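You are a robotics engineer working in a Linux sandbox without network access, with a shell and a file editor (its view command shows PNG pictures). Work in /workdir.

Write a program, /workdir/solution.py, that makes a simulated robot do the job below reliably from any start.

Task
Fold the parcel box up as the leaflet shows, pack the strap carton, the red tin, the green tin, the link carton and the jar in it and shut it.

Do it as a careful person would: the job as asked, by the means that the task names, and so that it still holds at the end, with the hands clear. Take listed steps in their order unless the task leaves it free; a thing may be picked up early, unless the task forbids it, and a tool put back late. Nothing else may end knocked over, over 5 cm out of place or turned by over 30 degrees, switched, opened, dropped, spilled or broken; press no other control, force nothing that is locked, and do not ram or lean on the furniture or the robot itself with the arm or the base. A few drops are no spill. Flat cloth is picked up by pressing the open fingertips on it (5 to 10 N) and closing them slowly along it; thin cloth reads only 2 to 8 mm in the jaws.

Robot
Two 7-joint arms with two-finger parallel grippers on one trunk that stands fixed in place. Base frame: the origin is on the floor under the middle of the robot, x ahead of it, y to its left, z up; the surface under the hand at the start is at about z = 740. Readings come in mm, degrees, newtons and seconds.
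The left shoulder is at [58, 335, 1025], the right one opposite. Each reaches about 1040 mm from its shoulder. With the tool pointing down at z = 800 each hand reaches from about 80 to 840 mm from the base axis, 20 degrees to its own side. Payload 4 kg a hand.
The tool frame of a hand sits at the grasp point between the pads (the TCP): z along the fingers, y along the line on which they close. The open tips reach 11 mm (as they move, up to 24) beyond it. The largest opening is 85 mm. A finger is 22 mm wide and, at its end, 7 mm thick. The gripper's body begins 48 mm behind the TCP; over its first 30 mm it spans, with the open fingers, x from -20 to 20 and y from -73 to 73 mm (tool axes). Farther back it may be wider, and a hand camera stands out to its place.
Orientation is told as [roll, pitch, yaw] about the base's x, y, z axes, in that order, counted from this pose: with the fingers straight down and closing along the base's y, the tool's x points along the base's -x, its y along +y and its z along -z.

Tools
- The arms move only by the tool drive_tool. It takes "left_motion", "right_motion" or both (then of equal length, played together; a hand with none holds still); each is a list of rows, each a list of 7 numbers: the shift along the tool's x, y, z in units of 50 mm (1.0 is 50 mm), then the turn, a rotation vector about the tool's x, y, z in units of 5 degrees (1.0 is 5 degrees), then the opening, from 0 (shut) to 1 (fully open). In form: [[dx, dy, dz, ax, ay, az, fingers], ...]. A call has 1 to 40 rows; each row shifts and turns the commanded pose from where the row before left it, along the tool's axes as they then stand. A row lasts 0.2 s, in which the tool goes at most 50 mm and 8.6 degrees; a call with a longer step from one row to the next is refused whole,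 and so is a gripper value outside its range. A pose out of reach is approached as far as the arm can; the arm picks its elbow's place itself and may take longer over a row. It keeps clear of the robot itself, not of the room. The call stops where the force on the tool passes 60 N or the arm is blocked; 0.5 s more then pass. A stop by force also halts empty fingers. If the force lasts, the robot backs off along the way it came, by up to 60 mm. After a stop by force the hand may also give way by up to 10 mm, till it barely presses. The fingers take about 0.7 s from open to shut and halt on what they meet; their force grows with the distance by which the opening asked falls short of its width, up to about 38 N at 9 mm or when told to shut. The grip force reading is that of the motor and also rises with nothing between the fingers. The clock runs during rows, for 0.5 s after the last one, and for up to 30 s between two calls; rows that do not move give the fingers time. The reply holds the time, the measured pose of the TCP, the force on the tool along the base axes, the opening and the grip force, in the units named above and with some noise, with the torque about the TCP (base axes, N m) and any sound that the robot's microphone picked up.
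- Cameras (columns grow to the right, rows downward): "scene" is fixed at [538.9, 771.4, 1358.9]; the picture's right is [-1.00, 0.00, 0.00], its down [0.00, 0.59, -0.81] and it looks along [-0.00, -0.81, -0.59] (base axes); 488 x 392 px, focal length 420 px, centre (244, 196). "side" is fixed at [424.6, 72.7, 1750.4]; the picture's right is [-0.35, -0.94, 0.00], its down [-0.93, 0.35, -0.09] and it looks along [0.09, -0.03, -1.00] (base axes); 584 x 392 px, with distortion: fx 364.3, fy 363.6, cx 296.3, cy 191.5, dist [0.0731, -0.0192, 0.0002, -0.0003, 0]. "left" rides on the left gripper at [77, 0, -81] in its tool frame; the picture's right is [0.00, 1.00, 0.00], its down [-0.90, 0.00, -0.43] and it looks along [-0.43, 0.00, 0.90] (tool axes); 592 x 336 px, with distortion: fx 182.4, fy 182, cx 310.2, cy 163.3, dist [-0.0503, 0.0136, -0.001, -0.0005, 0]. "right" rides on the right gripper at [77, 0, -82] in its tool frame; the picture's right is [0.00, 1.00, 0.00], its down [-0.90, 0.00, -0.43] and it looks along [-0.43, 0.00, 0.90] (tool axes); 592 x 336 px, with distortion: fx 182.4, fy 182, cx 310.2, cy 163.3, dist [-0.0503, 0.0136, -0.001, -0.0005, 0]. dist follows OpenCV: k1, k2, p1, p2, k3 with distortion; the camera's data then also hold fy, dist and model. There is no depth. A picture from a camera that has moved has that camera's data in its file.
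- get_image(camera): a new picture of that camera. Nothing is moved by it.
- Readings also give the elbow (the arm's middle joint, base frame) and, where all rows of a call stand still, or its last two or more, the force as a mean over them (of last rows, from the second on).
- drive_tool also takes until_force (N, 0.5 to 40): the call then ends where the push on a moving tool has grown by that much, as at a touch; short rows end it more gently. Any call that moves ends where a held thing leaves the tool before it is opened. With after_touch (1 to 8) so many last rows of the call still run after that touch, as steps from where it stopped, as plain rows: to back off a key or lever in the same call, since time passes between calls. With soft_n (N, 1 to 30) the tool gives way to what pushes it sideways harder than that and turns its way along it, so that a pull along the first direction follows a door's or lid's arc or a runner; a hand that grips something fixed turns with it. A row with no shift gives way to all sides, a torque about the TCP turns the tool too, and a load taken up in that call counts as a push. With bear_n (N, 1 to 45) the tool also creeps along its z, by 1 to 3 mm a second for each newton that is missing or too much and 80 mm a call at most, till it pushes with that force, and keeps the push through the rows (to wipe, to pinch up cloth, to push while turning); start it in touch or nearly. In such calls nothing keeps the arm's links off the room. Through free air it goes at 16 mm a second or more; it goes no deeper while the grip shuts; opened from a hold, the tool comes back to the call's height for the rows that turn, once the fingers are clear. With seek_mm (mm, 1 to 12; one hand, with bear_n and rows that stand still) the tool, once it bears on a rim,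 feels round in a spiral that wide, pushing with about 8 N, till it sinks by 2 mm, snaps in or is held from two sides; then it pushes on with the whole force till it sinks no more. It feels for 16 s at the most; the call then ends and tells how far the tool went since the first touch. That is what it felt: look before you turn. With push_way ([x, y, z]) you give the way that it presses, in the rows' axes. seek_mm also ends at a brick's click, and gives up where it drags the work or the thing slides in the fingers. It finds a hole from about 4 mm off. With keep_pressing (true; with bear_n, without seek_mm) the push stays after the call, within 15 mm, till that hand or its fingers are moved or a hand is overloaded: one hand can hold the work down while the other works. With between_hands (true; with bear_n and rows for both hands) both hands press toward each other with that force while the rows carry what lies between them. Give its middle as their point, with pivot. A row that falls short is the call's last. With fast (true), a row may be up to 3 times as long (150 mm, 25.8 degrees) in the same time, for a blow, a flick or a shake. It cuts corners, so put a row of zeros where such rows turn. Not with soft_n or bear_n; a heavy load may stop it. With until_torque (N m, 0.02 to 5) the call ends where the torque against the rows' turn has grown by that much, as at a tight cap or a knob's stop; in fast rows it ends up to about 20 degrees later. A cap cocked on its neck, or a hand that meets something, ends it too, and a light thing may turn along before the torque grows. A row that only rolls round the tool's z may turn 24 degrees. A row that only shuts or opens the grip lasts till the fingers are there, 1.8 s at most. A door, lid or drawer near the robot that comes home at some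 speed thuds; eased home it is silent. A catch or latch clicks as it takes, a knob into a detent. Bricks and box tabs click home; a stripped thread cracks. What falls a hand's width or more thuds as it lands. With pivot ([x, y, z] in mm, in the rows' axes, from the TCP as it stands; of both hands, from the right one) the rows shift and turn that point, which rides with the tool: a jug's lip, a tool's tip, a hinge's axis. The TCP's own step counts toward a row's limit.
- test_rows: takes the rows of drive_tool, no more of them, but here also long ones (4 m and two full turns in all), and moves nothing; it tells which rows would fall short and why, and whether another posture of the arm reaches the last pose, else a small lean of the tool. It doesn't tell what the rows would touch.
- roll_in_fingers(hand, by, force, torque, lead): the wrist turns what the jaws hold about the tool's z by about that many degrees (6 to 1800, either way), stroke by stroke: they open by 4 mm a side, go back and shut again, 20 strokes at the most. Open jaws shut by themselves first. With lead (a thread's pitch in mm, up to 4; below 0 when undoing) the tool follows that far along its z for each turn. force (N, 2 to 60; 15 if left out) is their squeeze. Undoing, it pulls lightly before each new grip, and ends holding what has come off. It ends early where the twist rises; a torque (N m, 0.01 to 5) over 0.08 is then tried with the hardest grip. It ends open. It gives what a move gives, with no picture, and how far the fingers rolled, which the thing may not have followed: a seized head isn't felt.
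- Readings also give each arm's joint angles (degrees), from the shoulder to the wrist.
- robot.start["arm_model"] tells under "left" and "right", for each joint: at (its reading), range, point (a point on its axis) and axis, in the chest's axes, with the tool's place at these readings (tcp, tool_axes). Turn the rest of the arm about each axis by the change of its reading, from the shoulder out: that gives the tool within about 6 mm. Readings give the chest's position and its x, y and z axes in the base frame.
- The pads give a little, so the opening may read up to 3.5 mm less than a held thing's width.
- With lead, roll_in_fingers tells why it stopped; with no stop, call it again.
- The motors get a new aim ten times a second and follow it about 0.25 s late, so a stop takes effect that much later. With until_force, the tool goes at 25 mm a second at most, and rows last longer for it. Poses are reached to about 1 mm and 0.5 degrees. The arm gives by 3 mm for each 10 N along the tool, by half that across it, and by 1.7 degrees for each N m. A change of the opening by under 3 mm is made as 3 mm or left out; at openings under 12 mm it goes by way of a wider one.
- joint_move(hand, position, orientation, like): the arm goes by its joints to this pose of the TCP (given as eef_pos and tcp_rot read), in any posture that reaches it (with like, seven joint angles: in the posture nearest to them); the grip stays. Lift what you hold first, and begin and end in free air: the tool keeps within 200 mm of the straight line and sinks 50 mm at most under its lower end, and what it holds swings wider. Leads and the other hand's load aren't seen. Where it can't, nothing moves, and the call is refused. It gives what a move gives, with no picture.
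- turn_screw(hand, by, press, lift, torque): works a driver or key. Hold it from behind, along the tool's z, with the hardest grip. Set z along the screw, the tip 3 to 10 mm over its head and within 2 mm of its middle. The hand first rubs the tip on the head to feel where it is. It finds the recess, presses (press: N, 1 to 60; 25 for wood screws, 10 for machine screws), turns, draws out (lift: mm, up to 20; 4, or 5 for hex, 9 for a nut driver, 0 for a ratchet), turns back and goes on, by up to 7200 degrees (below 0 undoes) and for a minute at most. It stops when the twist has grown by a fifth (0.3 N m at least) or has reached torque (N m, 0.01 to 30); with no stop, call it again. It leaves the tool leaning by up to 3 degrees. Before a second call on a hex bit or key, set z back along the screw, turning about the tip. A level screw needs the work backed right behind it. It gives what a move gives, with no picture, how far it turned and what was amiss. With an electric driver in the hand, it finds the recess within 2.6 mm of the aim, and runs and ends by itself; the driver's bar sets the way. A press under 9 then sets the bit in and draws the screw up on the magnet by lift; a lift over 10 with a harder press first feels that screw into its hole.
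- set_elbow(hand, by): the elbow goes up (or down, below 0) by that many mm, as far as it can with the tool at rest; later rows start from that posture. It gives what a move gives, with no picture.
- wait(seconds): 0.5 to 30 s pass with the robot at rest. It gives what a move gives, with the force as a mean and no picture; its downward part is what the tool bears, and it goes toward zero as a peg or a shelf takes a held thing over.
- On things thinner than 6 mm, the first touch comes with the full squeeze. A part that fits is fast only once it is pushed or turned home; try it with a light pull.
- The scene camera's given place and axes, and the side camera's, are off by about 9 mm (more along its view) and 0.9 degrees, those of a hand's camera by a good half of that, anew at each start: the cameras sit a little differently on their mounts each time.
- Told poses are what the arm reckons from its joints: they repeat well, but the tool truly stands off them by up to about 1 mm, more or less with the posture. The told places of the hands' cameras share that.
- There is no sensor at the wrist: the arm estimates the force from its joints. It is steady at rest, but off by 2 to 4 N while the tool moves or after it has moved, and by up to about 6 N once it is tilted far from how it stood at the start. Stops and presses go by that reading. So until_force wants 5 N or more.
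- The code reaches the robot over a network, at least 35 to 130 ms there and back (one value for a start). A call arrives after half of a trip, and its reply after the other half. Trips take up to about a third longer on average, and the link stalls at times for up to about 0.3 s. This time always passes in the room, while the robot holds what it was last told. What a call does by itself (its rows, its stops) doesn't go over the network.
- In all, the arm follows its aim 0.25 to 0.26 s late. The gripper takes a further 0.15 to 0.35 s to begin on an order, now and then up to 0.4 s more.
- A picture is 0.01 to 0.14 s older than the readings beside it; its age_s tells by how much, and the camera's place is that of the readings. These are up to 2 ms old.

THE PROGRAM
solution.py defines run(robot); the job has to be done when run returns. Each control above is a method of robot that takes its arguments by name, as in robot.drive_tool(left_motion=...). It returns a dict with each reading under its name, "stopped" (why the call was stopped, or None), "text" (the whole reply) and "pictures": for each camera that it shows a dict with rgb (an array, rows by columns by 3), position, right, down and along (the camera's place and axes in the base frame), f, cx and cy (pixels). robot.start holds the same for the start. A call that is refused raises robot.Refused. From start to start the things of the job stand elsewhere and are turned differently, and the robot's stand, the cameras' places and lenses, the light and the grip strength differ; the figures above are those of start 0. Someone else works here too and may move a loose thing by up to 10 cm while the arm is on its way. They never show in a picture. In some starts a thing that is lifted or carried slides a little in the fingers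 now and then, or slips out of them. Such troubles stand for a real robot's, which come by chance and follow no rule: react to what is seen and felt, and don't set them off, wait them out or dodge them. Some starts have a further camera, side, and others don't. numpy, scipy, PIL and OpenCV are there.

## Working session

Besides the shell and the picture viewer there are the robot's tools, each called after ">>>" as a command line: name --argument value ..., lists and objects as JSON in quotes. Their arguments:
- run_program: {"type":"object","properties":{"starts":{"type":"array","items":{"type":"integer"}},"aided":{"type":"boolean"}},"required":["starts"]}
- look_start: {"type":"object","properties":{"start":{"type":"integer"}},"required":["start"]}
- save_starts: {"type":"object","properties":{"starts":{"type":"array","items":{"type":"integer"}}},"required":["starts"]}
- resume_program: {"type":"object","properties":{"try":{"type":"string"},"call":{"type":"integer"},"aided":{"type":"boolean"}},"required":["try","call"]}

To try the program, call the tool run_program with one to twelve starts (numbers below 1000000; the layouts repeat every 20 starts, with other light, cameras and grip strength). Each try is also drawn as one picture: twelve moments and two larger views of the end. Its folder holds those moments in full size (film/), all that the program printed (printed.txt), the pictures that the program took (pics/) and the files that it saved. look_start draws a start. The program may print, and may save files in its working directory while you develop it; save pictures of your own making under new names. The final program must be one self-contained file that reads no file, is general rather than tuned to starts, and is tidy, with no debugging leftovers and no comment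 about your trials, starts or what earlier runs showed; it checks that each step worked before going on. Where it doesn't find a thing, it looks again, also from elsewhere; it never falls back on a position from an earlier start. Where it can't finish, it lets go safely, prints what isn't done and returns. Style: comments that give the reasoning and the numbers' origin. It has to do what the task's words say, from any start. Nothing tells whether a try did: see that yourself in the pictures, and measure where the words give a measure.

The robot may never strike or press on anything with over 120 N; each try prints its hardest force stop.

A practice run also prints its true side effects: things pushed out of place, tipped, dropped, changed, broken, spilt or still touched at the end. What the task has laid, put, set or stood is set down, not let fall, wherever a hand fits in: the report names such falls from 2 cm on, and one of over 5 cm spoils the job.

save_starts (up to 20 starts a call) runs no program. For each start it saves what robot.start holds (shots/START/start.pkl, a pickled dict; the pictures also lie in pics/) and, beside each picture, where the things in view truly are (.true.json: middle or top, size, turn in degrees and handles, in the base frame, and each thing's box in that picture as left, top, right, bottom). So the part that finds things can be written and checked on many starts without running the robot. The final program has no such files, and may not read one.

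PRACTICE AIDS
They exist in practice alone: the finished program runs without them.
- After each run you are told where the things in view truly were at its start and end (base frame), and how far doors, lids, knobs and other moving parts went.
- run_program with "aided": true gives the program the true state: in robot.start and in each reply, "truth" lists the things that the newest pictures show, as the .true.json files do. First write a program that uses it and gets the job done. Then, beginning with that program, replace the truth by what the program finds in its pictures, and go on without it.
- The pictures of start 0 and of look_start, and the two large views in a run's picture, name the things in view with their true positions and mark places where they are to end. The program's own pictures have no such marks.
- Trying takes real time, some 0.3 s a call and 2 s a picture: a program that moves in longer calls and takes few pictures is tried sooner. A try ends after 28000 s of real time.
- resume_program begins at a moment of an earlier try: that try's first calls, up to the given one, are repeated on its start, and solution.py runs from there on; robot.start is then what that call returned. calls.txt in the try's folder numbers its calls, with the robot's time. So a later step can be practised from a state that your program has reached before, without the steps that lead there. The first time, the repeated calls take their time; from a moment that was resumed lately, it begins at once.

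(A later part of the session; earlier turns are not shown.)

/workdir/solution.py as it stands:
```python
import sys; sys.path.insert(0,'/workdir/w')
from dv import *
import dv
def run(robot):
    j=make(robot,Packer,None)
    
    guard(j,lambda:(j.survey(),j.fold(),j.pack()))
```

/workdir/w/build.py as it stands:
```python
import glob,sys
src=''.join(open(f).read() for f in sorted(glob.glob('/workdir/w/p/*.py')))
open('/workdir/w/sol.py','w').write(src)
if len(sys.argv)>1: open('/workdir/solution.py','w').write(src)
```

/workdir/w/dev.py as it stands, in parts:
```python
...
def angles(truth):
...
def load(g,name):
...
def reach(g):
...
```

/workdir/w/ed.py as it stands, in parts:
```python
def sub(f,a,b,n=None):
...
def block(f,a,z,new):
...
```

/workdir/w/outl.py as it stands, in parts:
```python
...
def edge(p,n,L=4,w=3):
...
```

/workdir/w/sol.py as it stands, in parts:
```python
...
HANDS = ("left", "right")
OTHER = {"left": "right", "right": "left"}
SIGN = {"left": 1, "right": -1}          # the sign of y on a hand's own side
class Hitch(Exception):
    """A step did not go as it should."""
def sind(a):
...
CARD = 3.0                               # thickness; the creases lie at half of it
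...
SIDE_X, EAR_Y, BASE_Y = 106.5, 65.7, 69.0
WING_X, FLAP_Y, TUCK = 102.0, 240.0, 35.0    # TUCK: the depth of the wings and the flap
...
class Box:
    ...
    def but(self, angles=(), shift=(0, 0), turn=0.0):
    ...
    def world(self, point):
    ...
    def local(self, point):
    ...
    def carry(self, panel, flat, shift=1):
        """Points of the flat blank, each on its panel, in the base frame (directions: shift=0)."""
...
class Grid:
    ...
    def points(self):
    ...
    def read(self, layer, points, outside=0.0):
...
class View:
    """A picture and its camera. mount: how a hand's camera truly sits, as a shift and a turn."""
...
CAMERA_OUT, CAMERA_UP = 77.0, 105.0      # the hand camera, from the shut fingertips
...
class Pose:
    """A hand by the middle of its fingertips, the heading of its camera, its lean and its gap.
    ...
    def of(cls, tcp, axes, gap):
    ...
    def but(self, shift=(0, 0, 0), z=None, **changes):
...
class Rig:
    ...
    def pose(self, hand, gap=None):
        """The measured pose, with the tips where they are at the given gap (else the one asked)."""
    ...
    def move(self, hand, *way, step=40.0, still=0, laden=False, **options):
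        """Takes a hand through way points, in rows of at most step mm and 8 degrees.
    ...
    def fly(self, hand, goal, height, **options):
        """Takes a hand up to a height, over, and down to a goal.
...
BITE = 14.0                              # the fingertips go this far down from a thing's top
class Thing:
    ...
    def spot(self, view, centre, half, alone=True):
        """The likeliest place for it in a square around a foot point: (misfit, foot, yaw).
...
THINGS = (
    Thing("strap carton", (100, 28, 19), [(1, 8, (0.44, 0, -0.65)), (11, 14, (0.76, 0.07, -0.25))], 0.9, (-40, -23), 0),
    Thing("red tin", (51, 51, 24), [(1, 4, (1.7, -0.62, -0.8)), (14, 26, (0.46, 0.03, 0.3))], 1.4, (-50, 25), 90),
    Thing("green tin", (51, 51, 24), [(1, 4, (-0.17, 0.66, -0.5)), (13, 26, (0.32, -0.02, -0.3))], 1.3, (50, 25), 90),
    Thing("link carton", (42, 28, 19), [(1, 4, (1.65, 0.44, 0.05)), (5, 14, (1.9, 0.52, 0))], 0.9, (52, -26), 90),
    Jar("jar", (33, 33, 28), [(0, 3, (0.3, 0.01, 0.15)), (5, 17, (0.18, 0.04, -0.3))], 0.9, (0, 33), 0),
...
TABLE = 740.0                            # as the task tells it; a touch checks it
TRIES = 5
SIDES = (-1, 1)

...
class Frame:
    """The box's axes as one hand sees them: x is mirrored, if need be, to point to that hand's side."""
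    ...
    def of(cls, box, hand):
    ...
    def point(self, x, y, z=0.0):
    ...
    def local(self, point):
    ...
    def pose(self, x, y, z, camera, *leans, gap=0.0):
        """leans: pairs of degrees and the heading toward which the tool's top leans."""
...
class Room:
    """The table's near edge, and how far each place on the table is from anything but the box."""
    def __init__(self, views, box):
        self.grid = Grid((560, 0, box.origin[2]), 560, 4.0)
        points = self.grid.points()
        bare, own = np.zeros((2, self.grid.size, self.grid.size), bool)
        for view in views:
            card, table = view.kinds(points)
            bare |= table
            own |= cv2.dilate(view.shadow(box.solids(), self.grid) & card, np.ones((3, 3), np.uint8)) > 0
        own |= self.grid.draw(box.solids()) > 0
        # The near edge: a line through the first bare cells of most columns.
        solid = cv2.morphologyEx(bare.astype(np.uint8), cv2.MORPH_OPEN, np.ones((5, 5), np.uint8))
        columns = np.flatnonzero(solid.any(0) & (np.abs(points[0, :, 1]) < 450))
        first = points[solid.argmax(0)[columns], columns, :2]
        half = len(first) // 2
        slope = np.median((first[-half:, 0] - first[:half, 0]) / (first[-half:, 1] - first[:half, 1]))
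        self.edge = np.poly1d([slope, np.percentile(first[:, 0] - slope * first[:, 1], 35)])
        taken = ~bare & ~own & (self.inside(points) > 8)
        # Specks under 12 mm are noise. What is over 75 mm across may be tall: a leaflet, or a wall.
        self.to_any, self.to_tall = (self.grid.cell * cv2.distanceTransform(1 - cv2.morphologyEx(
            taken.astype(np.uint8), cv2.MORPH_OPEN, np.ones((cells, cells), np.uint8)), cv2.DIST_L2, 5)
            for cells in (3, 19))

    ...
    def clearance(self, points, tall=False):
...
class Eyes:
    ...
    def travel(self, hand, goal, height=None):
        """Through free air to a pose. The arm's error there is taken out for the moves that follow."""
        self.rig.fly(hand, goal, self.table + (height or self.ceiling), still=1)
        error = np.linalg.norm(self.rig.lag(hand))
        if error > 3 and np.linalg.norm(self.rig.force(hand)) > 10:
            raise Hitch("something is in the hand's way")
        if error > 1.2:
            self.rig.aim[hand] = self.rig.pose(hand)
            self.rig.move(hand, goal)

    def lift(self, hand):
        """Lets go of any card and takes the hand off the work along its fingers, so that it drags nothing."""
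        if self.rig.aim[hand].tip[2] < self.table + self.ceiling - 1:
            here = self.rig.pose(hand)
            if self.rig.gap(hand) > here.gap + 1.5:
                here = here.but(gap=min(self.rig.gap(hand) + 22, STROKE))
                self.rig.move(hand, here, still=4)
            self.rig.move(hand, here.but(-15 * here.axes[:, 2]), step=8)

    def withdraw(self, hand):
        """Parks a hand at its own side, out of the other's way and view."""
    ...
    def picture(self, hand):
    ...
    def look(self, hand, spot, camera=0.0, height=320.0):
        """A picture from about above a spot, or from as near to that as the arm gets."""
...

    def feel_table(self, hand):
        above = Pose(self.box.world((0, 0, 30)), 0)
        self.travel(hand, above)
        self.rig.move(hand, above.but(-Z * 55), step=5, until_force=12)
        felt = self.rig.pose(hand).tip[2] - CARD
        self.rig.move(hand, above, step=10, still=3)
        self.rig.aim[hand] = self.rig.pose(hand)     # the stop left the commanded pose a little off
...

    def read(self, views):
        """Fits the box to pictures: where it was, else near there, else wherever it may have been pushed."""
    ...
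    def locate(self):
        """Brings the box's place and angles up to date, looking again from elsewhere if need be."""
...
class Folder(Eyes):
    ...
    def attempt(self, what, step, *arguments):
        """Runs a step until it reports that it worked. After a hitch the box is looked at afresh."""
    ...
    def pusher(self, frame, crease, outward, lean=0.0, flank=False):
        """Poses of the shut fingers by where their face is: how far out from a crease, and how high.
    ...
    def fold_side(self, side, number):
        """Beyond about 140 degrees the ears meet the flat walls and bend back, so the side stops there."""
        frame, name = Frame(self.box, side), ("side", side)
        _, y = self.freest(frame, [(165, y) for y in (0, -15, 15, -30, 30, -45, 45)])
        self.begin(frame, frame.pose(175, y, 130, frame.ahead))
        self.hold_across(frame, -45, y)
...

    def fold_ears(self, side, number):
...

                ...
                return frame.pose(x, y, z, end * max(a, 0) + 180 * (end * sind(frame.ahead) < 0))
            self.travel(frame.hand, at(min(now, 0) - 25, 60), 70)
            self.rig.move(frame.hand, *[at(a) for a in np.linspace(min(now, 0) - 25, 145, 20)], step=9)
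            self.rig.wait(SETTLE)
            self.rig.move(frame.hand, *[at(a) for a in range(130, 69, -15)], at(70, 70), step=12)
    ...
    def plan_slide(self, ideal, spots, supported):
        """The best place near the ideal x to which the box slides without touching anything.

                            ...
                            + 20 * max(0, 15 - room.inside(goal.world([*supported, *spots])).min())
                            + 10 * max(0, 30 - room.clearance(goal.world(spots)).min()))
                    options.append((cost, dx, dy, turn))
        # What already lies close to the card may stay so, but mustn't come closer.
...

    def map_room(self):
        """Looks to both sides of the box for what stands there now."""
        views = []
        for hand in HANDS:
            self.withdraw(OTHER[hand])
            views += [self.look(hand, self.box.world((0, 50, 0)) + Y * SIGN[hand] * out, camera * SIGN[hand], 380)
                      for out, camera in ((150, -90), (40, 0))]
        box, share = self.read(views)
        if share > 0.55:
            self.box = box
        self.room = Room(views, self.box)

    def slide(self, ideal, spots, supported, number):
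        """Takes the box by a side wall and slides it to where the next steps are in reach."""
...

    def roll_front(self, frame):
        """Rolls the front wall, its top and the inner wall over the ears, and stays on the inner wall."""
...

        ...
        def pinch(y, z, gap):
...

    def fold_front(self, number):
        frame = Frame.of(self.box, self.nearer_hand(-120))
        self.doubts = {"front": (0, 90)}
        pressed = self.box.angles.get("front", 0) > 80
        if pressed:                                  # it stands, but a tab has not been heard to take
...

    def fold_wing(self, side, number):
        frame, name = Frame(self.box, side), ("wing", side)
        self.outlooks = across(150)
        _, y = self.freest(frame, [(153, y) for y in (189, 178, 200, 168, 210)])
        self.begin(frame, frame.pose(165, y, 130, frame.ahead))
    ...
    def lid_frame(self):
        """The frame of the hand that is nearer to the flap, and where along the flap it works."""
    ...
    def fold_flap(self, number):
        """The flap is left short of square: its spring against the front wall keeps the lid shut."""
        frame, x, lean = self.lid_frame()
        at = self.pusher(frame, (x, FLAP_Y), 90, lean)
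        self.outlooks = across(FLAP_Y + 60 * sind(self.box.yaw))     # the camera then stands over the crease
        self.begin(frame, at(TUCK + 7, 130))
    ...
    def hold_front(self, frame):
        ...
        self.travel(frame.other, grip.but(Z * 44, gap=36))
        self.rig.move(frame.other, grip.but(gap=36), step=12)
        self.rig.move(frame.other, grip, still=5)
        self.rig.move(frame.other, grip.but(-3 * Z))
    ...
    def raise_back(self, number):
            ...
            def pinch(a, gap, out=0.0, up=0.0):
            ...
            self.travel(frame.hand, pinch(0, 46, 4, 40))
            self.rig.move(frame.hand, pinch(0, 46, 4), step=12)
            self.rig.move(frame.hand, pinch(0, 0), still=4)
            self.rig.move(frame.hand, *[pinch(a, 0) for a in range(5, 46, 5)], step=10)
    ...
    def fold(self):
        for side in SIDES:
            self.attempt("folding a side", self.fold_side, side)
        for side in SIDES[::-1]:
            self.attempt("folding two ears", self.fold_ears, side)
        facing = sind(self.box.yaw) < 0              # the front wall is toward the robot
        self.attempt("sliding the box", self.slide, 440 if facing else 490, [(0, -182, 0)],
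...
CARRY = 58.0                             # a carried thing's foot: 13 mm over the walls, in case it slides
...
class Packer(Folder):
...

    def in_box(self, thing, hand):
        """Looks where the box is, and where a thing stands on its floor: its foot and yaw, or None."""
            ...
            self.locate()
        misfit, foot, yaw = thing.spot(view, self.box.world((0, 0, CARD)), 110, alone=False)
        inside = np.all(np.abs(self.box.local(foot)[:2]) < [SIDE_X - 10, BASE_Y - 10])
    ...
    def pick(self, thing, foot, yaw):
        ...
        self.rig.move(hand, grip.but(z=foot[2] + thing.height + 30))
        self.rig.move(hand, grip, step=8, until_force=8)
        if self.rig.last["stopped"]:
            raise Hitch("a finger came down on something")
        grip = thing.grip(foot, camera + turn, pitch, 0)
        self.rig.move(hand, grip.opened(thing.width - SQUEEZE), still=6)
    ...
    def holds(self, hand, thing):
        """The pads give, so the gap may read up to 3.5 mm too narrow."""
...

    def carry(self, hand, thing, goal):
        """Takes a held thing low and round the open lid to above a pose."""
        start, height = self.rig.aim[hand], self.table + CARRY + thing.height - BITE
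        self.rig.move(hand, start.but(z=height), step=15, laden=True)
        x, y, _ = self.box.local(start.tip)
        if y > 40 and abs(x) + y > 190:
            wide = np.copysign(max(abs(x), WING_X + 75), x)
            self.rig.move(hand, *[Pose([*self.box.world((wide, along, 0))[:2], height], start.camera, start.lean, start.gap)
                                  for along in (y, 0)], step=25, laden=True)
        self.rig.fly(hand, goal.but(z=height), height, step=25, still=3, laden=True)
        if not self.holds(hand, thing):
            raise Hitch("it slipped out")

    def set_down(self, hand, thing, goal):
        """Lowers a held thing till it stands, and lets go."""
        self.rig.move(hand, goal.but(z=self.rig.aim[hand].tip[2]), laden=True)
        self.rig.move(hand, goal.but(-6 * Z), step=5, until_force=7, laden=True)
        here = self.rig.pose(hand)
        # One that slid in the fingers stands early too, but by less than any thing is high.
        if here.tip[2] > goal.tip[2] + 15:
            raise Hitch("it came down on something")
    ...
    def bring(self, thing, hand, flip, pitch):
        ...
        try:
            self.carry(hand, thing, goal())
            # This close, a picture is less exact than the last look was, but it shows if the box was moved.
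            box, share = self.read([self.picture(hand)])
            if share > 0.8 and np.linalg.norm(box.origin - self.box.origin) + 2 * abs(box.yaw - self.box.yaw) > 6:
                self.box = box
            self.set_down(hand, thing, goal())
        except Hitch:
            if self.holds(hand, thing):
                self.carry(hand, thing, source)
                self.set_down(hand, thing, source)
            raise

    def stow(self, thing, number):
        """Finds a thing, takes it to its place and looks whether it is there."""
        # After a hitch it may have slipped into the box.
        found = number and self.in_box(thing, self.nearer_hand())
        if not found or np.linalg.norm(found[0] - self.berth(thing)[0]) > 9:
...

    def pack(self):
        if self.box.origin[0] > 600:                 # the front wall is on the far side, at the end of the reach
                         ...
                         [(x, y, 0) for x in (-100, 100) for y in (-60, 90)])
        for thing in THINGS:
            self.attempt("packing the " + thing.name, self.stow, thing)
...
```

```bash
cd /workdir/w; cat ed.py; cat > e1.py <<'F'
from ed import *
block('d_job',"        # The near edge: a line through","        taken = ~bare",
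'''        # The near edge: the line that meets the first bare cells of most columns, and has none before it.
        solid = cv2.morphologyEx(bare.astype(np.uint8), cv2.MORPH_OPEN, np.ones((5, 5), np.uint8))
        columns = np.flatnonzero(solid.any(0))
        x, y = points[solid.argmax(0)[columns], columns, :2].T
        lines = np.array([(slope, ahead) for slope in np.linspace(-0.2, 0.2, 41) for ahead in range(100, 500, 2)])
        beyond = x - lines[:, :1] * y - lines[:, 1:]
        self.edge = np.poly1d(lines[np.argmax(np.sum(np.maximum(1 - np.abs(beyond) / 8, 0) - (beyond < -8), 1))])
''')
sub('d_job','''        self.rig.fly(hand, goal, self.table + (height or self.ceiling), still=1)
''','''        self.rig.fly(hand, goal.but(z=max(goal.tip[2], self.table + LOW)), self.table + (height or self.ceiling), still=1)
        if goal.tip[2] < self.table + LOW:
            self.descend(hand, goal)
''')
sub('d_job','''    def lift(self, hand):''','''    def descend(self, hand, goal, force=15):
        """Down to where a loose thing may have been put meanwhile, and so by touch."""
        self.rig.move(hand, goal, step=8, still=1, until_force=force)
        if self.rig.last["stopped"]:
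            raise Hitch("a finger came down on something")

    def lift(self, hand):''')
sub('d_job','''TRIES = 5
''','''LOW = 40.0                               # fingertips under this height may meet one of the things
TRIES = 5
''')
sub('d_job','''    def feel_table(self, hand):''','''    def map_room(self):
        """Looks to both sides of the box for what stands there now."""
        views = []
        for hand in HANDS:
            self.withdraw(OTHER[hand])
            views += [self.look(hand, self.box.world((0, 50, 0)) + Y * SIGN[hand] * out, camera * SIGN[hand], 380)
                      for out, camera in ((150, -90), (40, 0))]
        self.room = Room(views, self.box)

    def feel_table(self, hand):''')
block('e_fold',"    def map_room(self):","    def roll_front",
'''    def slide(self, ideal, spots, supported):
        """Takes the box by a side wall and slides it to where the next steps are in reach."""
        self.map_room()
        goal = self.plan_slide(ideal, np.array(spots, float), np.array(supported, float))
        start, turn = self.box, goal.yaw - self.box.yaw
        if np.linalg.norm(goal.origin - start.origin) < 5 and abs(turn) < 2:
            return True

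        def frame(hand, t):
            return Frame.of(start.but(shift=(goal.origin - start.origin) * t, turn=turn * t), hand)

        def merit(hand, y):
            """The outer finger needs room all the way; the hand on the box's side reaches best."""
            room = self.room.clearance([frame(hand, t).point(SIDE_X + 20, y) for t in np.linspace(0, 1, 12)])
            return min(room.min(), 26) + 0.02 * (SIGN[hand] * (start.origin[1] + goal.origin[1]) / 2 - abs(y - 10))
        hand, y = max(((hand, y) for hand in HANDS for y in (10, -20, 35)), key=lambda choice: merit(*choice))

        def grip(t, z=22.0, gap=0.0):
            return frame(hand, t).pose(SIDE_X, y, z, frame(hand, t).ahead, gap=gap)
        self.withdraw(OTHER[hand])
        self.travel(hand, grip(0, 60, 36))
        self.descend(hand, grip(0, gap=36))
        self.rig.move(hand, grip(0), still=4)
        self.rig.move(hand, *[grip(t) for t in np.linspace(0.2, 1, 5)], step=10, still=1)
        self.rig.move(hand, grip(1, gap=30), still=4)
        self.box = goal
        self.locate()
        return np.linalg.norm(self.box.origin - goal.origin) < 20

    def facing(self):
        """Whether the front wall is toward the robot."""
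        return sind(self.box.yaw) < 0

    def place_for_front(self, number):
        return self.slide(440 if self.facing() else 490, [(0, -182, 0)],
                          [(x, y, 0) for x in (-80, 80) for y in (-145, 110)]) or number

    def place_for_lid(self, number):
        return self.slide(410 if self.facing() else 560, [(-153, 189, 0), (153, 189, 0), (-40, 292, 0), (40, 292, 0)],
                          [(x, y, 0) for x in (-100, 100) for y in (-60, 260)]) or number

''')
block('e_fold',"        facing = sind(self.box.yaw) < 0 ","        for side in SIDES:\n            self.attempt(\"folding a wing\"",
'''        self.attempt("sliding the box", self.place_for_front)
        self.attempt("folding the front", self.fold_front)
        self.attempt("sliding the box", self.place_for_lid)
''')
sub('e_fold','''                            + 10 * max(0, 30 - room.clearance(goal.world(spots)).min()))''',
'''                            + 10 * max(0, 30 - room.clearance(goal.world(spots)).min())
                            + 2 * max(0, 35 - room.clearance(goal.world(rim)).min()))''')
sub('e_fold','''        frame, name = Frame(self.box, side), ("side", side)
''','''        if number:                                   # something may have been put in the fingers' way
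            self.map_room()
        frame, name = Frame(self.box, side), ("side", side)
''')
sub('e_fold','''    def fold_front(self, number):
''','''    def fold_front(self, number):
        if number and self.box.angles.get("front", 0) < 25:
            self.place_for_front(number)
''')
sub('e_fold','''    def fold_wing(self, side, number):
''','''    def fold_wing(self, side, number):
        if number:
            self.place_for_lid(number)
''')
sub('e_fold','''        frame, x, lean = self.lid_frame()
        at = self.pusher(frame, (x, FLAP_Y), 90, lean)
''','''        if number:
            self.place_for_lid(number)
        frame, x, lean = self.lid_frame()
        at = self.pusher(frame, (x, FLAP_Y), 90, lean)
''')
sub('e_fold','''            self.travel(frame.hand, at(min(now, 0) - 25, 60), 70)
            self.rig.move(frame.hand, *[at(a) for a in np.linspace(min(now, 0) - 25, 145, 20)], step=9)
''','''            first = min(now, -15) - 25               # the side's fold leaves the ears bent outward
            self.travel(frame.hand, at(first, 60), 70)
            self.descend(frame.hand, at(first))
            self.rig.move(frame.hand, *[at(a) for a in np.linspace(first, 145, 20)], step=9)
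''')
sub('e_fold',"        self.rig.move(frame.other, grip.but(gap=36), step=12)\n","        self.descend(frame.other, grip.but(gap=36))\n")
sub('e_fold',"            self.rig.move(frame.hand, pinch(0, 46, 4), step=12)\n","            self.descend(frame.hand, pinch(0, 46, 4))\n")
# packing
block('f_pack',"    def in_box(self, thing, hand):","        misfit, foot, yaw = thing.spot(view, self.box.world((0, 0, CARD))",
'''    def look_in(self, hand):
        """A picture from over the box, which also brings the box's place up to date."""
        self.withdraw(OTHER[hand])
        view = self.look(hand, self.box.world((0, -20, 0)), 0, self.ceiling + CAMERA_UP)
        box, share = self.read([view])
        if share > 0.9:
            self.box = box
        else:
            self.locate()
        return view

    def in_box(self, thing, hand):
        """Where a thing stands on the box's floor: its foot and yaw, or None."""
        view = self.look_in(hand)
''')
sub('f_pack','''        self.rig.move(hand, grip, step=8, until_force=8)
        if self.rig.last["stopped"]:
            raise Hitch("a finger came down on something")
''','''        self.descend(hand, grip, 8)
''')
block('f_pack',"    def carry(self, hand, thing, goal):","    def set_down",
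'''    def carry(self, hand, thing, goal):
        """Takes a held thing low and round the open lid to above a pose."""
        height = self.table + CARRY + thing.height - BITE

        def detour(pose):
            x, y, _ = self.box.local(pose.tip)
            wide = np.copysign(max(abs(x), WING_X + 75), x)
            corners = [(x, y, 0), (wide, y, 0), (wide, 0, 0)] if y > 40 and abs(x) + y > 190 else [(x, y, 0)]
            return [Pose([*self.box.world(corner)[:2], height], pose.camera, pose.lean, pose.gap) for corner in corners]
        if self.rig.aim[hand].tip[2] < height + 10:
            out = detour(self.rig.aim[hand])
            self.rig.move(hand, out[0], step=15, laden=True)
            self.rig.move(hand, *out, step=25, laden=True)
        back = detour(goal)[::-1]
        self.rig.fly(hand, back[0], self.rig.aim[hand].tip[2], step=25, laden=True)
        self.rig.move(hand, *back, step=25, still=3, laden=True)
        if not self.holds(hand, thing):
            raise Hitch("it slipped out")

''')
block('f_pack',"        try:\n            self.carry(hand, thing, goal())","    def stow",
'''        try:
            self.carry(hand, thing, goal())
            # A picture from this close can't place the box, but it shows whether it is still there.
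            box, share = self.read([self.picture(hand)])
            if share < 0.8 or np.linalg.norm(box.origin - self.box.origin) + 2 * abs(box.yaw - self.box.yaw) > 6:
                self.look_in(hand)
                self.withdraw(OTHER[hand])
                self.carry(hand, thing, goal())
            self.set_down(hand, thing, goal())
        except Hitch:
            if self.holds(hand, thing):
                self.carry(hand, thing, source)
                self.set_down(hand, thing, source)
            raise

''')
block('f_pack',"    def pack(self):","        for thing in THINGS:",
'''    def place_for_packing(self, number):
        """The raised lid mustn't come to hang over a thing, or close beside it."""
        return self.slide(540, [(x, y, 0) for x in (-120, -60, 0, 60, 120) for y in (90, 130)],
                          [(x, y, 0) for x in (-100, 100) for y in (-60, 90)]) or number

    def pack(self):
        if self.box.origin[0] > 600:                 # the front wall is on the far side, at the end of the reach
            self.attempt("sliding the box", self.place_for_packing)
''')
F
python3 e1.py && python3 build.py && python3 - <<'F'
import pickle,glob
from sol import *
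for d in sorted(glob.glob('/workdir/runs/08[05]*')):
    c=pickle.load(open(d+'/ck2.pkl','rb'))['job']; P=pickle.load(open(d+'/pics.pkl','rb'))
    r=Room([View(p,740.,c['mounts'][p['cam']],None,0) for p in P[:8]],P[7]['box'])
    print(d[-12:],c['room'].edge.coeffs.round(3),r.edge.coeffs.round(3))
F
```

```text
def sub(f,a,b,n=None):
    s=open('/workdir/w/p/'+f).read(); assert a in s,(f,a); open('/workdir/w/p/'+f,'w').write(s.replace(a,b))
def block(f,a,z,new):
    s=open('/workdir/w/p/'+f).read(); i=s.index(a); j=s.index(z,i+1) if z else len(s); open('/workdir/w/p/'+f,'w').write(s[:i]+new+s[j:])Traceback (most recent call last):
  File "/workdir/w/e1.py", line 2, in <module>
    block('d_job',"        # The near edge: a line through","        taken = ~bare",
    ~~~~~^^^^^^^^^^^^^^^^^^^^^^^^^^^^^^^^^^^^^^^^^^^^^^^^^^^^^^^^^^^^^^^^^^^^^^^^^^^
    '''        # The near edge: the line that meets the first bare cells of most columns, and has none before it.
    ^^^^^^^^^^^^^^^^^^^^^^^^^^^^^^^^^^^^^^^^^^^^^^^^^^^^^^^^^^^^^^^^^^^^^^^^^^^^^^^^^^^^^^^^^^^^^^^^^^^^^^^^^^^^^
    ...<5 lines>...
            self.edge = np.poly1d(lines[np.argmax(np.sum(np.maximum(1 - np.abs(beyond) / 8, 0) - (beyond < -8), 1))])
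            ^^^^^^^^^^^^^^^^^^^^^^^^^^^^^^^^^^^^^^^^^^^^^^^^^^^^^^^^^^^^^^^^^^^^^^^^^^^^^^^^^^^^^^^^^^^^^^^^^^^^^^^^^
    ''')
    ^^^^
  File "/workdir/w/ed.py", line 4, in block
    s=open('/workdir/w/p/'+f).read(); i=s.index(a); j=s.index(z,i+1) if z else len(s); open('/workdir/w/p/'+f,'w').write(s[:i]+new+s[j:])
      ~~~~^^^^^^^^^^^^^^^^^^^
FileNotFoundError: [Errno 2] No such file or directory: '/workdir/w/p/d_job'
```

```bash
cd /workdir/w; cat > ed.py <<'F'
def path(f): return '/workdir/w/p/'+f+('' if f.endswith('.py') else '.py')
def sub(f,a,b,n=None):
    s=open(path(f)).read(); assert a in s,(f,a); open(path(f),'w').write(s.replace(a,b))
def block(f,a,z,new):
    s=open(path(f)).read(); i=s.index(a); j=s.index(z,i+1) if z else len(s); open(path(f),'w').write(s[:i]+new+s[j:])
F
cp -r p p_085; python3 e1.py && python3 build.py && python3 - <<'F'
import pickle,glob
from sol import *
for d in sorted(glob.glob('/workdir/runs/08[05]*')):
    c=pickle.load(open(d+'/ck2.pkl','rb'))['job']; P=pickle.load(open(d+'/pics.pkl','rb'))
    r=Room([View(p,740.,c['mounts'][p['cam']],None,0) for p in P[:8]],P[7]['box'])
    print(d[-12:],c['room'].edge.coeffs.round(3),r.edge.coeffs.round(3))
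F
./mk
```

```text
/080_start20 [308.] [308.]
/080_start21 [9.00000e-03 2.58209e+02] [1.00e-02 2.58e+02]
/080_start23 [356.] [1.00e-02 3.58e+02]
/080_start24 [308.] [308.]
/080_start27 [-9.00000e-03  3.57465e+02] [356.]
/080_start28 [204.] [204.]
/080_start29 [1.80000e-02 3.07469e+02] [1.00e-02 3.08e+02]
/080_start30 [-9.00000e-03  2.05926e+02] [-1.00e-02  2.06e+02]
/085_start21 [-9.00000e-03  2.57416e+02] [256.]
/085_start24 [308.] [308.]
/085_start31 [9.00000e-03 2.57996e+02] [256.]
/085_start32 [308.] [308.]
/085_start33 [-9.00000e-03  2.58173e+02] [-1.0e-02  2.6e+02]
/085_start35 [260.] [260.]
/085_start36 [ -0.832 347.172] [256.]
```

>>> run_program --starts '[34,36,37,38,39,35]' --aided true

```text
start 34: the program ran to its end; ended at 1194 s after 495 calls; force stops 0; side effects: none; picture: runs/086_start34/film.png
truly, at the start (base frame, mm): parcel box middle [450.0, 6.0, 741.0], turned -77.0 degrees; strap carton middle [335.0, 326.0, 749.0], turned 93.0 degrees; parcel box inside top [452.0, 6.0, 743.0], turned -77.0 degrees; red tin middle [504.0, 238.0, 752.0], turned -92.0 degrees; green tin middle [542.0, -335.0, 752.0], turned -51.0 degrees; link carton middle [436.0, -252.0, 749.0], turned -9.0 degrees; jar middle [436.0, -362.0, 754.0], turned -96.0 degrees; parcel box left back ear middle [510.0, 150.0, 741.0], turned to 0.0 degrees (shut 90.0, open 0.0); parcel box left lid wing middle [599.0, 160.0, 741.0], turned to 0.0 degrees (shut 90.0, open 0.0); parcel box back wall middle [539.0, 26.0, 741.0], turned to -0.0 degrees (shut 90.0, open 0.0); parcel box left side middle [422.0, 131.0, 741.0], turned to 0.0 degrees (shut 90.0, open 0.0); parcel box lid middle [622.0, 45.0, 741.0], turned to -0.0 degrees (shut 90.0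, open 0.0); parcel box lid flap middle [701.0, 62.0, 741.0], turned to 0.0 degrees (shut 90.0, open 0.0); parcel box left front ear middle [331.0, 111.0, 741.0], turned to -0.0 degrees (shut 90.0, open 0.0); parcel box right side middle [478.0, -119.0, 741.0], turned to 0.0 degrees (shut 90.0, open 0.0); parcel box right front ear middle [387.0, -139.0, 741.0], turned to -0.0 degrees (shut 90.0, open 0.0)
truly, at the end (base frame, mm): parcel box middle [420.0, 14.0, 741.0], turned -88.0 degrees; strap carton middle [395.0, 52.0, 752.0], turned 92.0 degrees; parcel box inside top [422.0, 14.0, 743.0], turned -88.0 degrees; red tin middle [444.0, 64.0, 755.0], turned -75.0 degrees; green tin middle [448.0, -36.0, 755.0], turned -49.0 degrees; link carton middle [397.0, -39.0, 752.0], turned 2.0 degrees; jar middle [453.0, 16.0, 757.0], turned -4.0 degrees; tail strap middle [377.0, 461.0, 759.0], turned -90.0 degrees; buckle strap middle [333.0, 463.0, 759.0], turned -90.0 degrees; strap rest middle [355.0, 460.0, 748.0], turned -90.0 degrees; dish middle [480.0, 425.0, 747.0], turned -90.0 degrees; sanding block middle [360.0, 590.0, 751.0], turned -10.0 degrees; deep steel case middle [472.0, 650.0, 768.0], turned -90.0 degrees; watch leaflet middle [654.0, 630.0, 873.0], turned -90.0 degrees; parcel box left side middle [418.0, 121.0, 763.0], turned to 89.6 degrees (shut 90.0, open 0.0); parcel box left lid wing middle [422.0, 116.0, 767.0], turned to 92.8 degrees (shut 90.0, open 0.0)
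truly, parts that move: parcel box left back ear turns from 90 (shut) to 0 (open) degrees: 0 at the start, -33.5 to 143 on the way, 89.3 at the end; parcel box left lid wing turns from 90 (shut) to 0 (open) degrees: 0 at the start, 0 to 158.9 on the way, 92.8 at the end; parcel box back wall turns from 90 (shut) to 0 (open) degrees: -0 at the start, -0.2 to 87.1 on the way, 87.1 at the end; parcel box left side turns from 90 (shut) to 0 (open) degrees: 0 at the start, 0 to 147.9 on the way, 89.6 at the end; parcel box lid turns from 90 (shut) to 0 (open) degrees: -0 at the start, -0.1 to 93.6 on the way, 93.6 at the end; parcel box lid flap turns from 90 (shut) to 0 (open) degrees: 0 at the start, 0 to 118.9 on the way, 85.8 at the end; parcel box left front ear turns from 90 (shut) to 0 (open) degrees: -0 at the start, -33.6 to 140.7 on the way, 89.5 at the end; parcel box right side turns from 90 (shut) to 0 (open) degrees: 0 at the start, 0 to 146.5 on the way, 89.3 at the end

start 36: the program ran to its end; ended at 1183 s after 499 calls; force stops 0; side effects: none; picture: runs/086_start36/film.png
truly, at the start (base frame, mm): parcel box middle [396.0, -111.0, 741.0], turned -93.0 degrees; strap carton middle [593.0, 120.0, 749.0], turned -16.0 degrees; parcel box inside top [398.0, -111.0, 743.0], turned -93.0 degrees; red tin middle [323.0, 144.0, 752.0], turned -86.0 degrees; green tin middle [393.0, -338.0, 752.0], turned 118.0 degrees; link carton middle [450.0, -463.0, 749.0], turned -152.0 degrees; jar middle [320.0, -365.0, 754.0], turned -18.0 degrees; parcel box left back ear middle [492.0, 13.0, 741.0], turned to 0.0 degrees (shut 90.0, open 0.0); parcel box left side middle [402.0, 17.0, 741.0], turned to 0.0 degrees (shut 90.0,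 open 0.0); parcel box left lid wing middle [580.0, -1.0, 741.0], turned to 0.0 degrees (shut 90.0, open 0.0); parcel box left front ear middle [309.0, 21.0, 741.0], turned to -0.0 degrees (shut 90.0, open 0.0); parcel box back wall middle [487.0, -115.0, 741.0], turned to -0.0 degrees (shut 90.0, open 0.0); parcel box lid middle [572.0, -119.0, 741.0], turned to -0.0 degrees (shut 90.0, open 0.0); parcel box front wall middle [306.0, -107.0, 741.0], turned to -0.0 degrees (shut 90.0, open 0.0); parcel box wall top middle [281.0, -106.0, 741.0], turned to -0.0 degrees (shut 90.0, open 0.0); parcel box inner wall middle [256.0, -105.0, 741.0], turned to -0.0 degrees (shut 90.0, open 0.0)
truly, at the end (base frame, mm): parcel box middle [429.0, -82.0, 741.0], turned -93.0 degrees; strap carton middle [407.0, -41.0, 752.0], turned -93.0 degrees; parcel box inside top [430.0, -82.0, 743.0], turned -93.0 degrees; red tin middle [457.0, -33.0, 755.0], turned -59.0 degrees; green tin middle [451.0, -132.0, 755.0], turned 115.0 degrees; link carton middle [401.0, -134.0, 752.0], turned 177.0 degrees; jar middle [463.0, -83.0, 757.0], turned 79.0 degrees; tail strap middle [377.0, 361.0, 759.0], turned -90.0 degrees; sanding block middle [360.0, 490.0, 751.0], turned -10.0 degrees; buckle strap middle [333.0, 363.0, 759.0], turned -90.0 degrees; strap rest middle [355.0, 360.0, 748.0], turned -90.0 degrees; deep steel case middle [472.0, 550.0, 768.0], turned -90.0 degrees; dish middle [480.0, 325.0, 747.0], turned -90.0 degrees; watch leaflet middle [653.0, 530.0, 873.0], turned -90.0 degrees; parcel box right side middle [423.0, -188.0, 763.0], turned to 89.7 degrees (shut 90.0, open 0.0); parcel box right lid wing middle [429.0, -183.0, 765.0], turned to 92.9 degrees (shut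 90.0, open 0.0)
truly, parts that move: parcel box left back ear turns from 90 (shut) to 0 (open) degrees: 0 at the start, -28.9 to 143 on the way, 89.3 at the end; parcel box left side turns from 90 (shut) to 0 (open) degrees: 0 at the start, 0 to 146.8 on the way, 89.7 at the end; parcel box left lid wing turns from 90 (shut) to 0 (open) degrees: 0 at the start, 0 to 159.3 on the way, 92.9 at the end; parcel box left front ear turns from 90 (shut) to 0 (open) degrees: -0 at the start, -28.9 to 141.6 on the way, 89.5 at the end; parcel box back wall turns from 90 (shut) to 0 (open) degrees: -0 at the start, -0.2 to 87.3 on the way, 87.3 at the end; parcel box lid turns from 90 (shut) to 0 (open) degrees: -0 at the start, -0.2 to 95.7 on the way, 95.6 at the end; parcel box front wall turns from 90 (shut) to 0 (open) degrees: -0 at the start, -0.1 to 90.9 on the way, 89.3 at the end; parcel box wall top turns from 90 (shut) to 0 (open) degrees: -0 at the start, -0 to 98.6 on the way, 88.2 at the end

start 37: the program ran to its end; ended at 1157 s after 486 calls; force stops 0; side effects: none; picture: runs/086_start37/film.png
truly, at the start (base frame, mm): parcel box middle [428.0, 11.0, 741.0], turned -94.0 degrees; strap carton middle [389.0, 269.0, 749.0], turned -45.0 degrees; parcel box inside top [430.0, 11.0, 743.0], turned -94.0 degrees; red tin middle [250.0, 263.0, 752.0], turned -135.0 degrees; green tin middle [291.0, -189.0, 752.0], turned 27.0 degrees; link carton middle [473.0, -269.0, 749.0], turned -44.0 degrees; jar middle [443.0, -204.0, 754.0], turned -139.0 degrees; parcel box right back ear middle [510.0, -123.0, 741.0], turned to 0.0 degrees (shut 90.0, open 0.0); parcel box right side middle [420.0, -117.0, 741.0], turned to 0.0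 degrees (shut 90.0, open 0.0); parcel box right lid wing middle [599.0, -119.0, 741.0], turned to 0.0 degrees (shut 90.0, open 0.0); parcel box left back ear middle [526.0, 133.0, 741.0], turned to 0.0 degrees (shut 90.0, open 0.0); parcel box left side middle [436.0, 139.0, 741.0], turned to 0.0 degrees (shut 90.0, open 0.0); parcel box right front ear middle [327.0, -111.0, 741.0], turned to -0.0 degrees (shut 90.0, open 0.0); parcel box left lid wing middle [614.0, 117.0, 741.0], turned to 0.0 degrees (shut 90.0, open 0.0); parcel box back wall middle [519.0, 5.0, 741.0], turned to -0.0 degrees (shut 90.0, open 0.0); parcel box lid middle [604.0, -1.0, 741.0], turned to -0.0 degrees (shut 90.0, open 0.0)
truly, at the end (base frame, mm): parcel box middle [425.0, -7.0, 741.0], turned -94.0 degrees; strap carton middle [404.0, 33.0, 752.0], turned -94.0 degrees; parcel box inside top [427.0, -7.0, 743.0], turned -94.0 degrees; red tin middle [457.0, 41.0, 755.0], turned -121.0 degrees; green tin middle [448.0, -60.0, 755.0], turned -7.0 degrees; link carton middle [395.0, -57.0, 752.0], turned -4.0 degrees; jar middle [458.0, -9.0, 757.0], turned -54.0 degrees; tail strap middle [327.0, 511.0, 759.0], turned -90.0 degrees; dish middle [430.0, 475.0, 747.0], turned -90.0 degrees; buckle strap middle [283.0, 513.0, 759.0], turned -90.0 degrees; strap rest middle [305.0, 510.0, 748.0], turned -90.0 degrees; sanding block middle [310.0, 640.0, 751.0], turned -10.0 degrees; watch leaflet middle [603.0, 680.0, 873.0], turned -90.0 degrees; parcel box right side middle [418.0, -113.0, 763.0], turned to 89.7 degrees (shut 90.0, open 0.0); parcel box right lid wing middle [423.0, -108.0, 765.0], turned to 93.3 degrees (shut 90.0, open 0.0); parcel box left side middle [433.0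, 99.0, 763.0], turned to 89.7 degrees (shut 90.0, open 0.0)
truly, parts that move: parcel box right back ear turns from 90 (shut) to 0 (open) degrees: 0 at the start, -33.4 to 145.4 on the way, 89.3 at the end; parcel box right side turns from 90 (shut) to 0 (open) degrees: 0 at the start, 0 to 147.9 on the way, 89.7 at the end; parcel box right lid wing turns from 90 (shut) to 0 (open) degrees: 0 at the start, 0 to 160.1 on the way, 93.3 at the end; parcel box left back ear turns from 90 (shut) to 0 (open) degrees: 0 at the start, -41.8 to 143.5 on the way, 89.3 at the end; parcel box left side turns from 90 (shut) to 0 (open) degrees: 0 at the start, 0 to 150 on the way, 89.7 at the end; parcel box right front ear turns from 90 (shut) to 0 (open) degrees: -0 at the start, -33.4 to 144.8 on the way, 89.5 at the end; parcel box left lid wing turns from 90 (shut) to 0 (open) degrees: 0 at the start, 0 to 161.4 on the way, 94.3 at the end; parcel box back wall turns from 90 (shut) to 0 (open) degrees: -0 at the start, -0.2 to 87.3 on the way, 87.3 at the end

start 38: the program ran to its end; ended at 1210 s after 495 calls; force stops 0; side effects: none; picture: runs/086_start38/film.png
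truly, at the start (base frame, mm): parcel box middle [413.0, 12.0, 741.0], turned -94.0 degrees; strap carton middle [520.0, 235.0, 749.0], turned 150.0 degrees; parcel box inside top [415.0, 12.0, 743.0], turned -94.0 degrees; red tin middle [411.0, 252.0, 752.0], turned 149.0 degrees; green tin middle [400.0, -181.0, 752.0], turned -93.0 degrees; link carton middle [389.0, -287.0, 749.0], turned -56.0 degrees; jar middle [548.0, -195.0, 754.0], turned 113.0 degrees; parcel box left back ear middle [513.0, 132.0, 741.0], turned to 0.0 degrees (shut 90.0, open 0.0); parcel box left lid wing middle [601.0, 116.0, 741.0], turned to 0.0 degrees (shut 90.0, open 0.0); parcel box right back ear middle [493.0, -123.0, 741.0], turned to 0.0 degrees (shut 90.0, open 0.0); parcel box left side middle [423.0, 140.0, 741.0], turned to 0.0 degrees (shut 90.0, open 0.0); parcel box right lid wing middle [583.0, -120.0, 741.0], turned to 0.0 degrees (shut 90.0, open 0.0); parcel box right side middle [403.0, -116.0, 741.0], turned to 0.0 degrees (shut 90.0, open 0.0); parcel box back wall middle [504.0, 5.0, 741.0], turned to -0.0 degrees (shut 90.0, open 0.0); parcel box lid middle [589.0, -2.0, 741.0], turned to -0.0 degrees (shut 90.0, open 0.0); parcel box left front ear middle [331.0, 147.0, 741.0], turned to -0.0 degrees (shut 90.0, open 0.0)
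truly, at the end (base frame, mm): parcel box middle [431.0, -11.0, 741.0], turned -89.0 degrees; strap carton middle [406.0, 28.0, 752.0], turned 90.0 degrees; parcel box inside top [433.0, -11.0, 743.0], turned -89.0 degrees; red tin middle [455.0, 40.0, 755.0], turned 165.0 degrees; green tin middle [459.0, -60.0, 755.0], turned -122.0 degrees; link carton middle [405.0, -63.0, 752.0], turned 1.0 degrees; jar middle [464.0, -11.0, 757.0], turned -157.0 degrees; tail strap middle [377.0, 511.0, 759.0], turned -90.0 degrees; buckle strap middle [333.0, 513.0, 759.0], turned -90.0 degrees; strap rest middle [355.0, 510.0, 748.0], turned -90.0 degrees; dish middle [480.0, 475.0, 747.0], turned -90.0 degrees; sanding block middle [360.0, 640.0, 751.0], turned -10.0 degrees; deep steel case middle [472.0, 700.0, 768.0], turned -90.0 degrees; parcel box right side middle [432.0, -117.0, 763.0], turned to 89.7 degrees (shut 90.0, open 0.0); watch leaflet middle [654.0, 680.0, 873.0], turned -90.0 degrees; parcel box right lid wing middle [437.0, -112.0, 765.0], turned to 91.6 degrees (shut 90.0, open 0.0)
truly, parts that move: parcel box left back ear turns from 90 (shut) to 0 (open) degrees: 0 at the start, -38.2 to 141.7 on the way, 89.3 at the end; parcel box left lid wing turns from 90 (shut) to 0 (open) degrees: 0 at the start, 0 to 159.6 on the way, 93 at the end; parcel box right back ear turns from 90 (shut) to 0 (open) degrees: 0 at the start, -40.8 to 141.6 on the way, 89.3 at the end; parcel box left side turns from 90 (shut) to 0 (open) degrees: 0 at the start, 0 to 149.1 on the way, 89.7 at the end; parcel box right lid wing turns from 90 (shut) to 0 (open) degrees: 0 at the start, 0 to 157.3 on the way, 91.6 at the end; parcel box right side turns from 90 (shut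) to 0 (open) degrees: 0 at the start, -0.1 to 149.7 on the way, 89.7 at the end; parcel box back wall turns from 90 (shut) to 0 (open) degrees: -0 at the start, -0.3 to 87.3 on the way, 87.3 at the end; parcel box lid turns from 90 (shut) to 0 (open) degrees: -0 at the start, -0.2 to 95.4 on the way, 95.4 at the end

start 39: the program ran to its end; ended at 1180 s after 492 calls; force stops 0; side effects: none; picture: runs/086_start39/film.png
truly, at the start (base frame, mm): parcel box middle [435.0, -125.0, 741.0], turned -79.0 degrees; strap carton middle [691.0, 123.0, 749.0], turned 96.0 degrees; parcel box inside top [437.0, -125.0, 743.0], turned -79.0 degrees; red tin middle [548.0, 149.0, 752.0], turned 99.0 degrees; green tin middle [593.0, -340.0, 752.0], turned 118.0 degrees; link carton middle [448.0, -445.0, 749.0], turned -126.0 degrees; jar middle [512.0, -373.0, 754.0], turned 35.0 degrees; parcel box left side middle [412.0, 0.0, 741.0], turned to 0.0 degrees (shut 90.0, open 0.0); parcel box left front ear middle [320.0, -17.0, 741.0], turned to -0.0 degrees (shut 90.0, open 0.0); parcel box left back ear middle [500.0, 17.0, 741.0], turned to 0.0 degrees (shut 90.0, open 0.0); parcel box right side middle [459.0, -251.0, 741.0], turned to 0.0 degrees (shut 90.0, open 0.0); parcel box right back ear middle [548.0, -234.0, 741.0], turned to 0.0 degrees (shut 90.0, open 0.0); parcel box front wall middle [346.0, -142.0, 741.0], turned to -0.0 degrees (shut 90.0, open 0.0); parcel box right front ear middle [368.0, -268.0, 741.0], turned to -0.0 degrees (shut 90.0, open 0.0); parcel box wall top middle [322.0, -147.0, 741.0], turned to -0.0 degrees (shut 90.0, open 0.0); parcel box inner wall middle [298.0, -151.0, 741.0], turned to -0.0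 degrees (shut 90.0, open 0.0)
truly, at the end (base frame, mm): parcel box middle [426.0, -55.0, 741.0], turned -90.0 degrees; strap carton middle [404.0, -14.0, 752.0], turned 90.0 degrees; parcel box inside top [428.0, -55.0, 743.0], turned -90.0 degrees; red tin middle [451.0, -5.0, 755.0], turned 84.0 degrees; green tin middle [456.0, -104.0, 755.0], turned 120.0 degrees; link carton middle [399.0, -107.0, 752.0], turned -180.0 degrees; jar middle [459.0, -52.0, 757.0], turned 123.0 degrees; buckle strap middle [383.0, 363.0, 759.0], turned -90.0 degrees; sanding block middle [410.0, 490.0, 751.0], turned -10.0 degrees; tail strap middle [427.0, 361.0, 759.0], turned -90.0 degrees; strap rest middle [405.0, 360.0, 748.0], turned -90.0 degrees; dish middle [530.0, 325.0, 747.0], turned -90.0 degrees; parcel box right side middle [426.0, -161.0, 763.0], turned to 89.6 degrees (shut 90.0, open 0.0); parcel box right lid wing middle [430.0, -156.0, 767.0], turned to 92.6 degrees (shut 90.0, open 0.0); watch leaflet middle [703.0, 530.0, 873.0], turned -90.0 degrees; parcel box right front ear middle [360.0, -134.0, 763.0], turned to 89.5 degrees (shut 90.0, open 0.0)
truly, parts that move: parcel box left side turns from 90 (shut) to 0 (open) degrees: 0 at the start, 0 to 150.5 on the way, 89.5 at the end; parcel box left front ear turns from 90 (shut) to 0 (open) degrees: -0 at the start, -44.1 to 140.7 on the way, 89.5 at the end; parcel box left back ear turns from 90 (shut) to 0 (open) degrees: 0 at the start, -44 to 146.1 on the way, 89.3 at the end; parcel box right side turns from 90 (shut) to 0 (open) degrees: 0 at the start, 0 to 149.2 on the way, 89.6 at the end; parcel box right back ear turns from 90 (shut) to 0 (open) degrees: 0 at the start, -38.7 to 142.4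 on the way, 89.3 at the end; parcel box front wall turns from 90 (shut) to 0 (open) degrees: -0 at the start, -0 to 90.9 on the way, 89.3 at the end; parcel box right front ear turns from 90 (shut) to 0 (open) degrees: -0 at the start, -38.7 to 141.5 on the way, 89.5 at the end; parcel box wall top turns from 90 (shut) to 0 (open) degrees: -0 at the start, -0 to 96 on the way, 88.5 at the end

start 35: the program ran to its end; ended at 1276 s after 532 calls; force stops 0; side effects: none; picture: runs/086_start35/film.png
truly, at the start (base frame, mm): parcel box middle [437.0, 56.0, 741.0], turned -95.0 degrees; strap carton middle [599.0, 277.0, 749.0], turned -159.0 degrees; parcel box inside top [439.0, 56.0, 743.0], turned -95.0 degrees; red tin middle [541.0, 365.0, 752.0], turned 39.0 degrees; green tin middle [501.0, -251.0, 752.0], turned 12.0 degrees; link carton middle [364.0, -200.0, 749.0], turned -8.0 degrees; jar middle [454.0, -135.0, 754.0], turned 7.0 degrees; parcel box left back ear middle [539.0, 175.0, 741.0], turned to 0.0 degrees (shut 90.0, open 0.0); parcel box right back ear middle [515.0, -79.0, 741.0], turned to 0.0 degrees (shut 90.0, open 0.0); parcel box left side middle [450.0, 184.0, 741.0], turned to 0.0 degrees (shut 90.0, open 0.0); dish middle [480.0, 475.0, 747.0], turned -90.0 degrees; parcel box left lid wing middle [627.0, 157.0, 741.0], turned to 0.0 degrees (shut 90.0, open 0.0); parcel box right lid wing middle [604.0, -78.0, 741.0], turned to 0.0 degrees (shut 90.0, open 0.0); parcel box right side middle [425.0, -71.0, 741.0], turned to 0.0 degrees (shut 90.0, open 0.0); parcel box left front ear middle [357.0, 193.0, 741.0], turned to -0.0 degrees (shut 90.0, open 0.0); tail strap middle [377.0, 511.0, 759.0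], turned -90.0 degrees
truly, at the end (base frame, mm): parcel box middle [425.0, -8.0, 741.0], turned -89.0 degrees; strap carton middle [400.0, 31.0, 752.0], turned 92.0 degrees; parcel box inside top [426.0, -8.0, 743.0], turned -89.0 degrees; red tin middle [449.0, 42.0, 755.0], turned 40.0 degrees; green tin middle [453.0, -57.0, 755.0], turned -1.0 degrees; link carton middle [401.0, -61.0, 752.0], turned 1.0 degrees; jar middle [457.0, -6.0, 757.0], turned 59.0 degrees; tail strap middle [377.0, 511.0, 759.0], turned -90.0 degrees; buckle strap middle [333.0, 513.0, 759.0], turned -90.0 degrees; strap rest middle [355.0, 510.0, 748.0], turned -90.0 degrees; dish middle [480.0, 475.0, 747.0], turned -90.0 degrees; watch leaflet middle [654.0, 680.0, 873.0], turned -90.0 degrees; parcel box right side middle [427.0, -115.0, 763.0], turned to 89.4 degrees (shut 90.0, open 0.0); parcel box right lid wing middle [432.0, -109.0, 767.0], turned to 92.9 degrees (shut 90.0, open 0.0); parcel box left side middle [422.0, 98.0, 763.0], turned to 89.7 degrees (shut 90.0, open 0.0); parcel box right front ear middle [361.0, -90.0, 763.0], turned to 89.5 degrees (shut 90.0, open 0.0)
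truly, parts that move: parcel box left back ear turns from 90 (shut) to 0 (open) degrees: 0 at the start, -40.8 to 142.5 on the way, 89.3 at the end; parcel box right back ear turns from 90 (shut) to 0 (open) degrees: 0 at the start, -32.1 to 141.9 on the way, 89.3 at the end; parcel box left side turns from 90 (shut) to 0 (open) degrees: 0 at the start, 0 to 149.7 on the way, 89.7 at the end; parcel box left lid wing turns from 90 (shut) to 0 (open) degrees: 0 at the start, 0 to 161 on the way, 94 at the end; parcel box right lid wing turns from 90 (shut) to 0 (open) degrees: 0 at the start, 0 to 159.3 on the way, 92.9 at the end; parcel box right side turns from 90 (shut) to 0 (open) degrees: 0 at the start, 0 to 147.6 on the way, 89.4 at the end; parcel box left front ear turns from 90 (shut) to 0 (open) degrees: -0 at the start, -40.9 to 141.2 on the way, 89.5 at the end; parcel box back wall turns from 90 (shut) to 0 (open) degrees: -0 at the start, -0.2 to 50.2 on the way, 50.2 at the end
```

```bash
cd /workdir/w; ./lq 086; cat /workdir/runs/086_start35/printed.txt
```

```text
== /workdir/runs/086_start34
END 1194.5
== /workdir/runs/086_start35
STEP 1 call 26 t=69 folding a side [-1]
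  pic9 n55 share 1.00 box [438.3  56.4] 264.9 err [ 0.5 -0.2] 0.1 S-=0(0) FE-=-0(-0) BE-=0(0)
 RETRY 1
END 1275.5
== /workdir/runs/086_start36
END 1183.2
== /workdir/runs/086_start37
END 1157.1
== /workdir/runs/086_start38
END 1209.7
== /workdir/runs/086_start39
STEP 14 call 380 t=931 packing the green tin []
  inbox pic54 True off [-1.7  7.7] 0 tilt 0
END 1179.6
```

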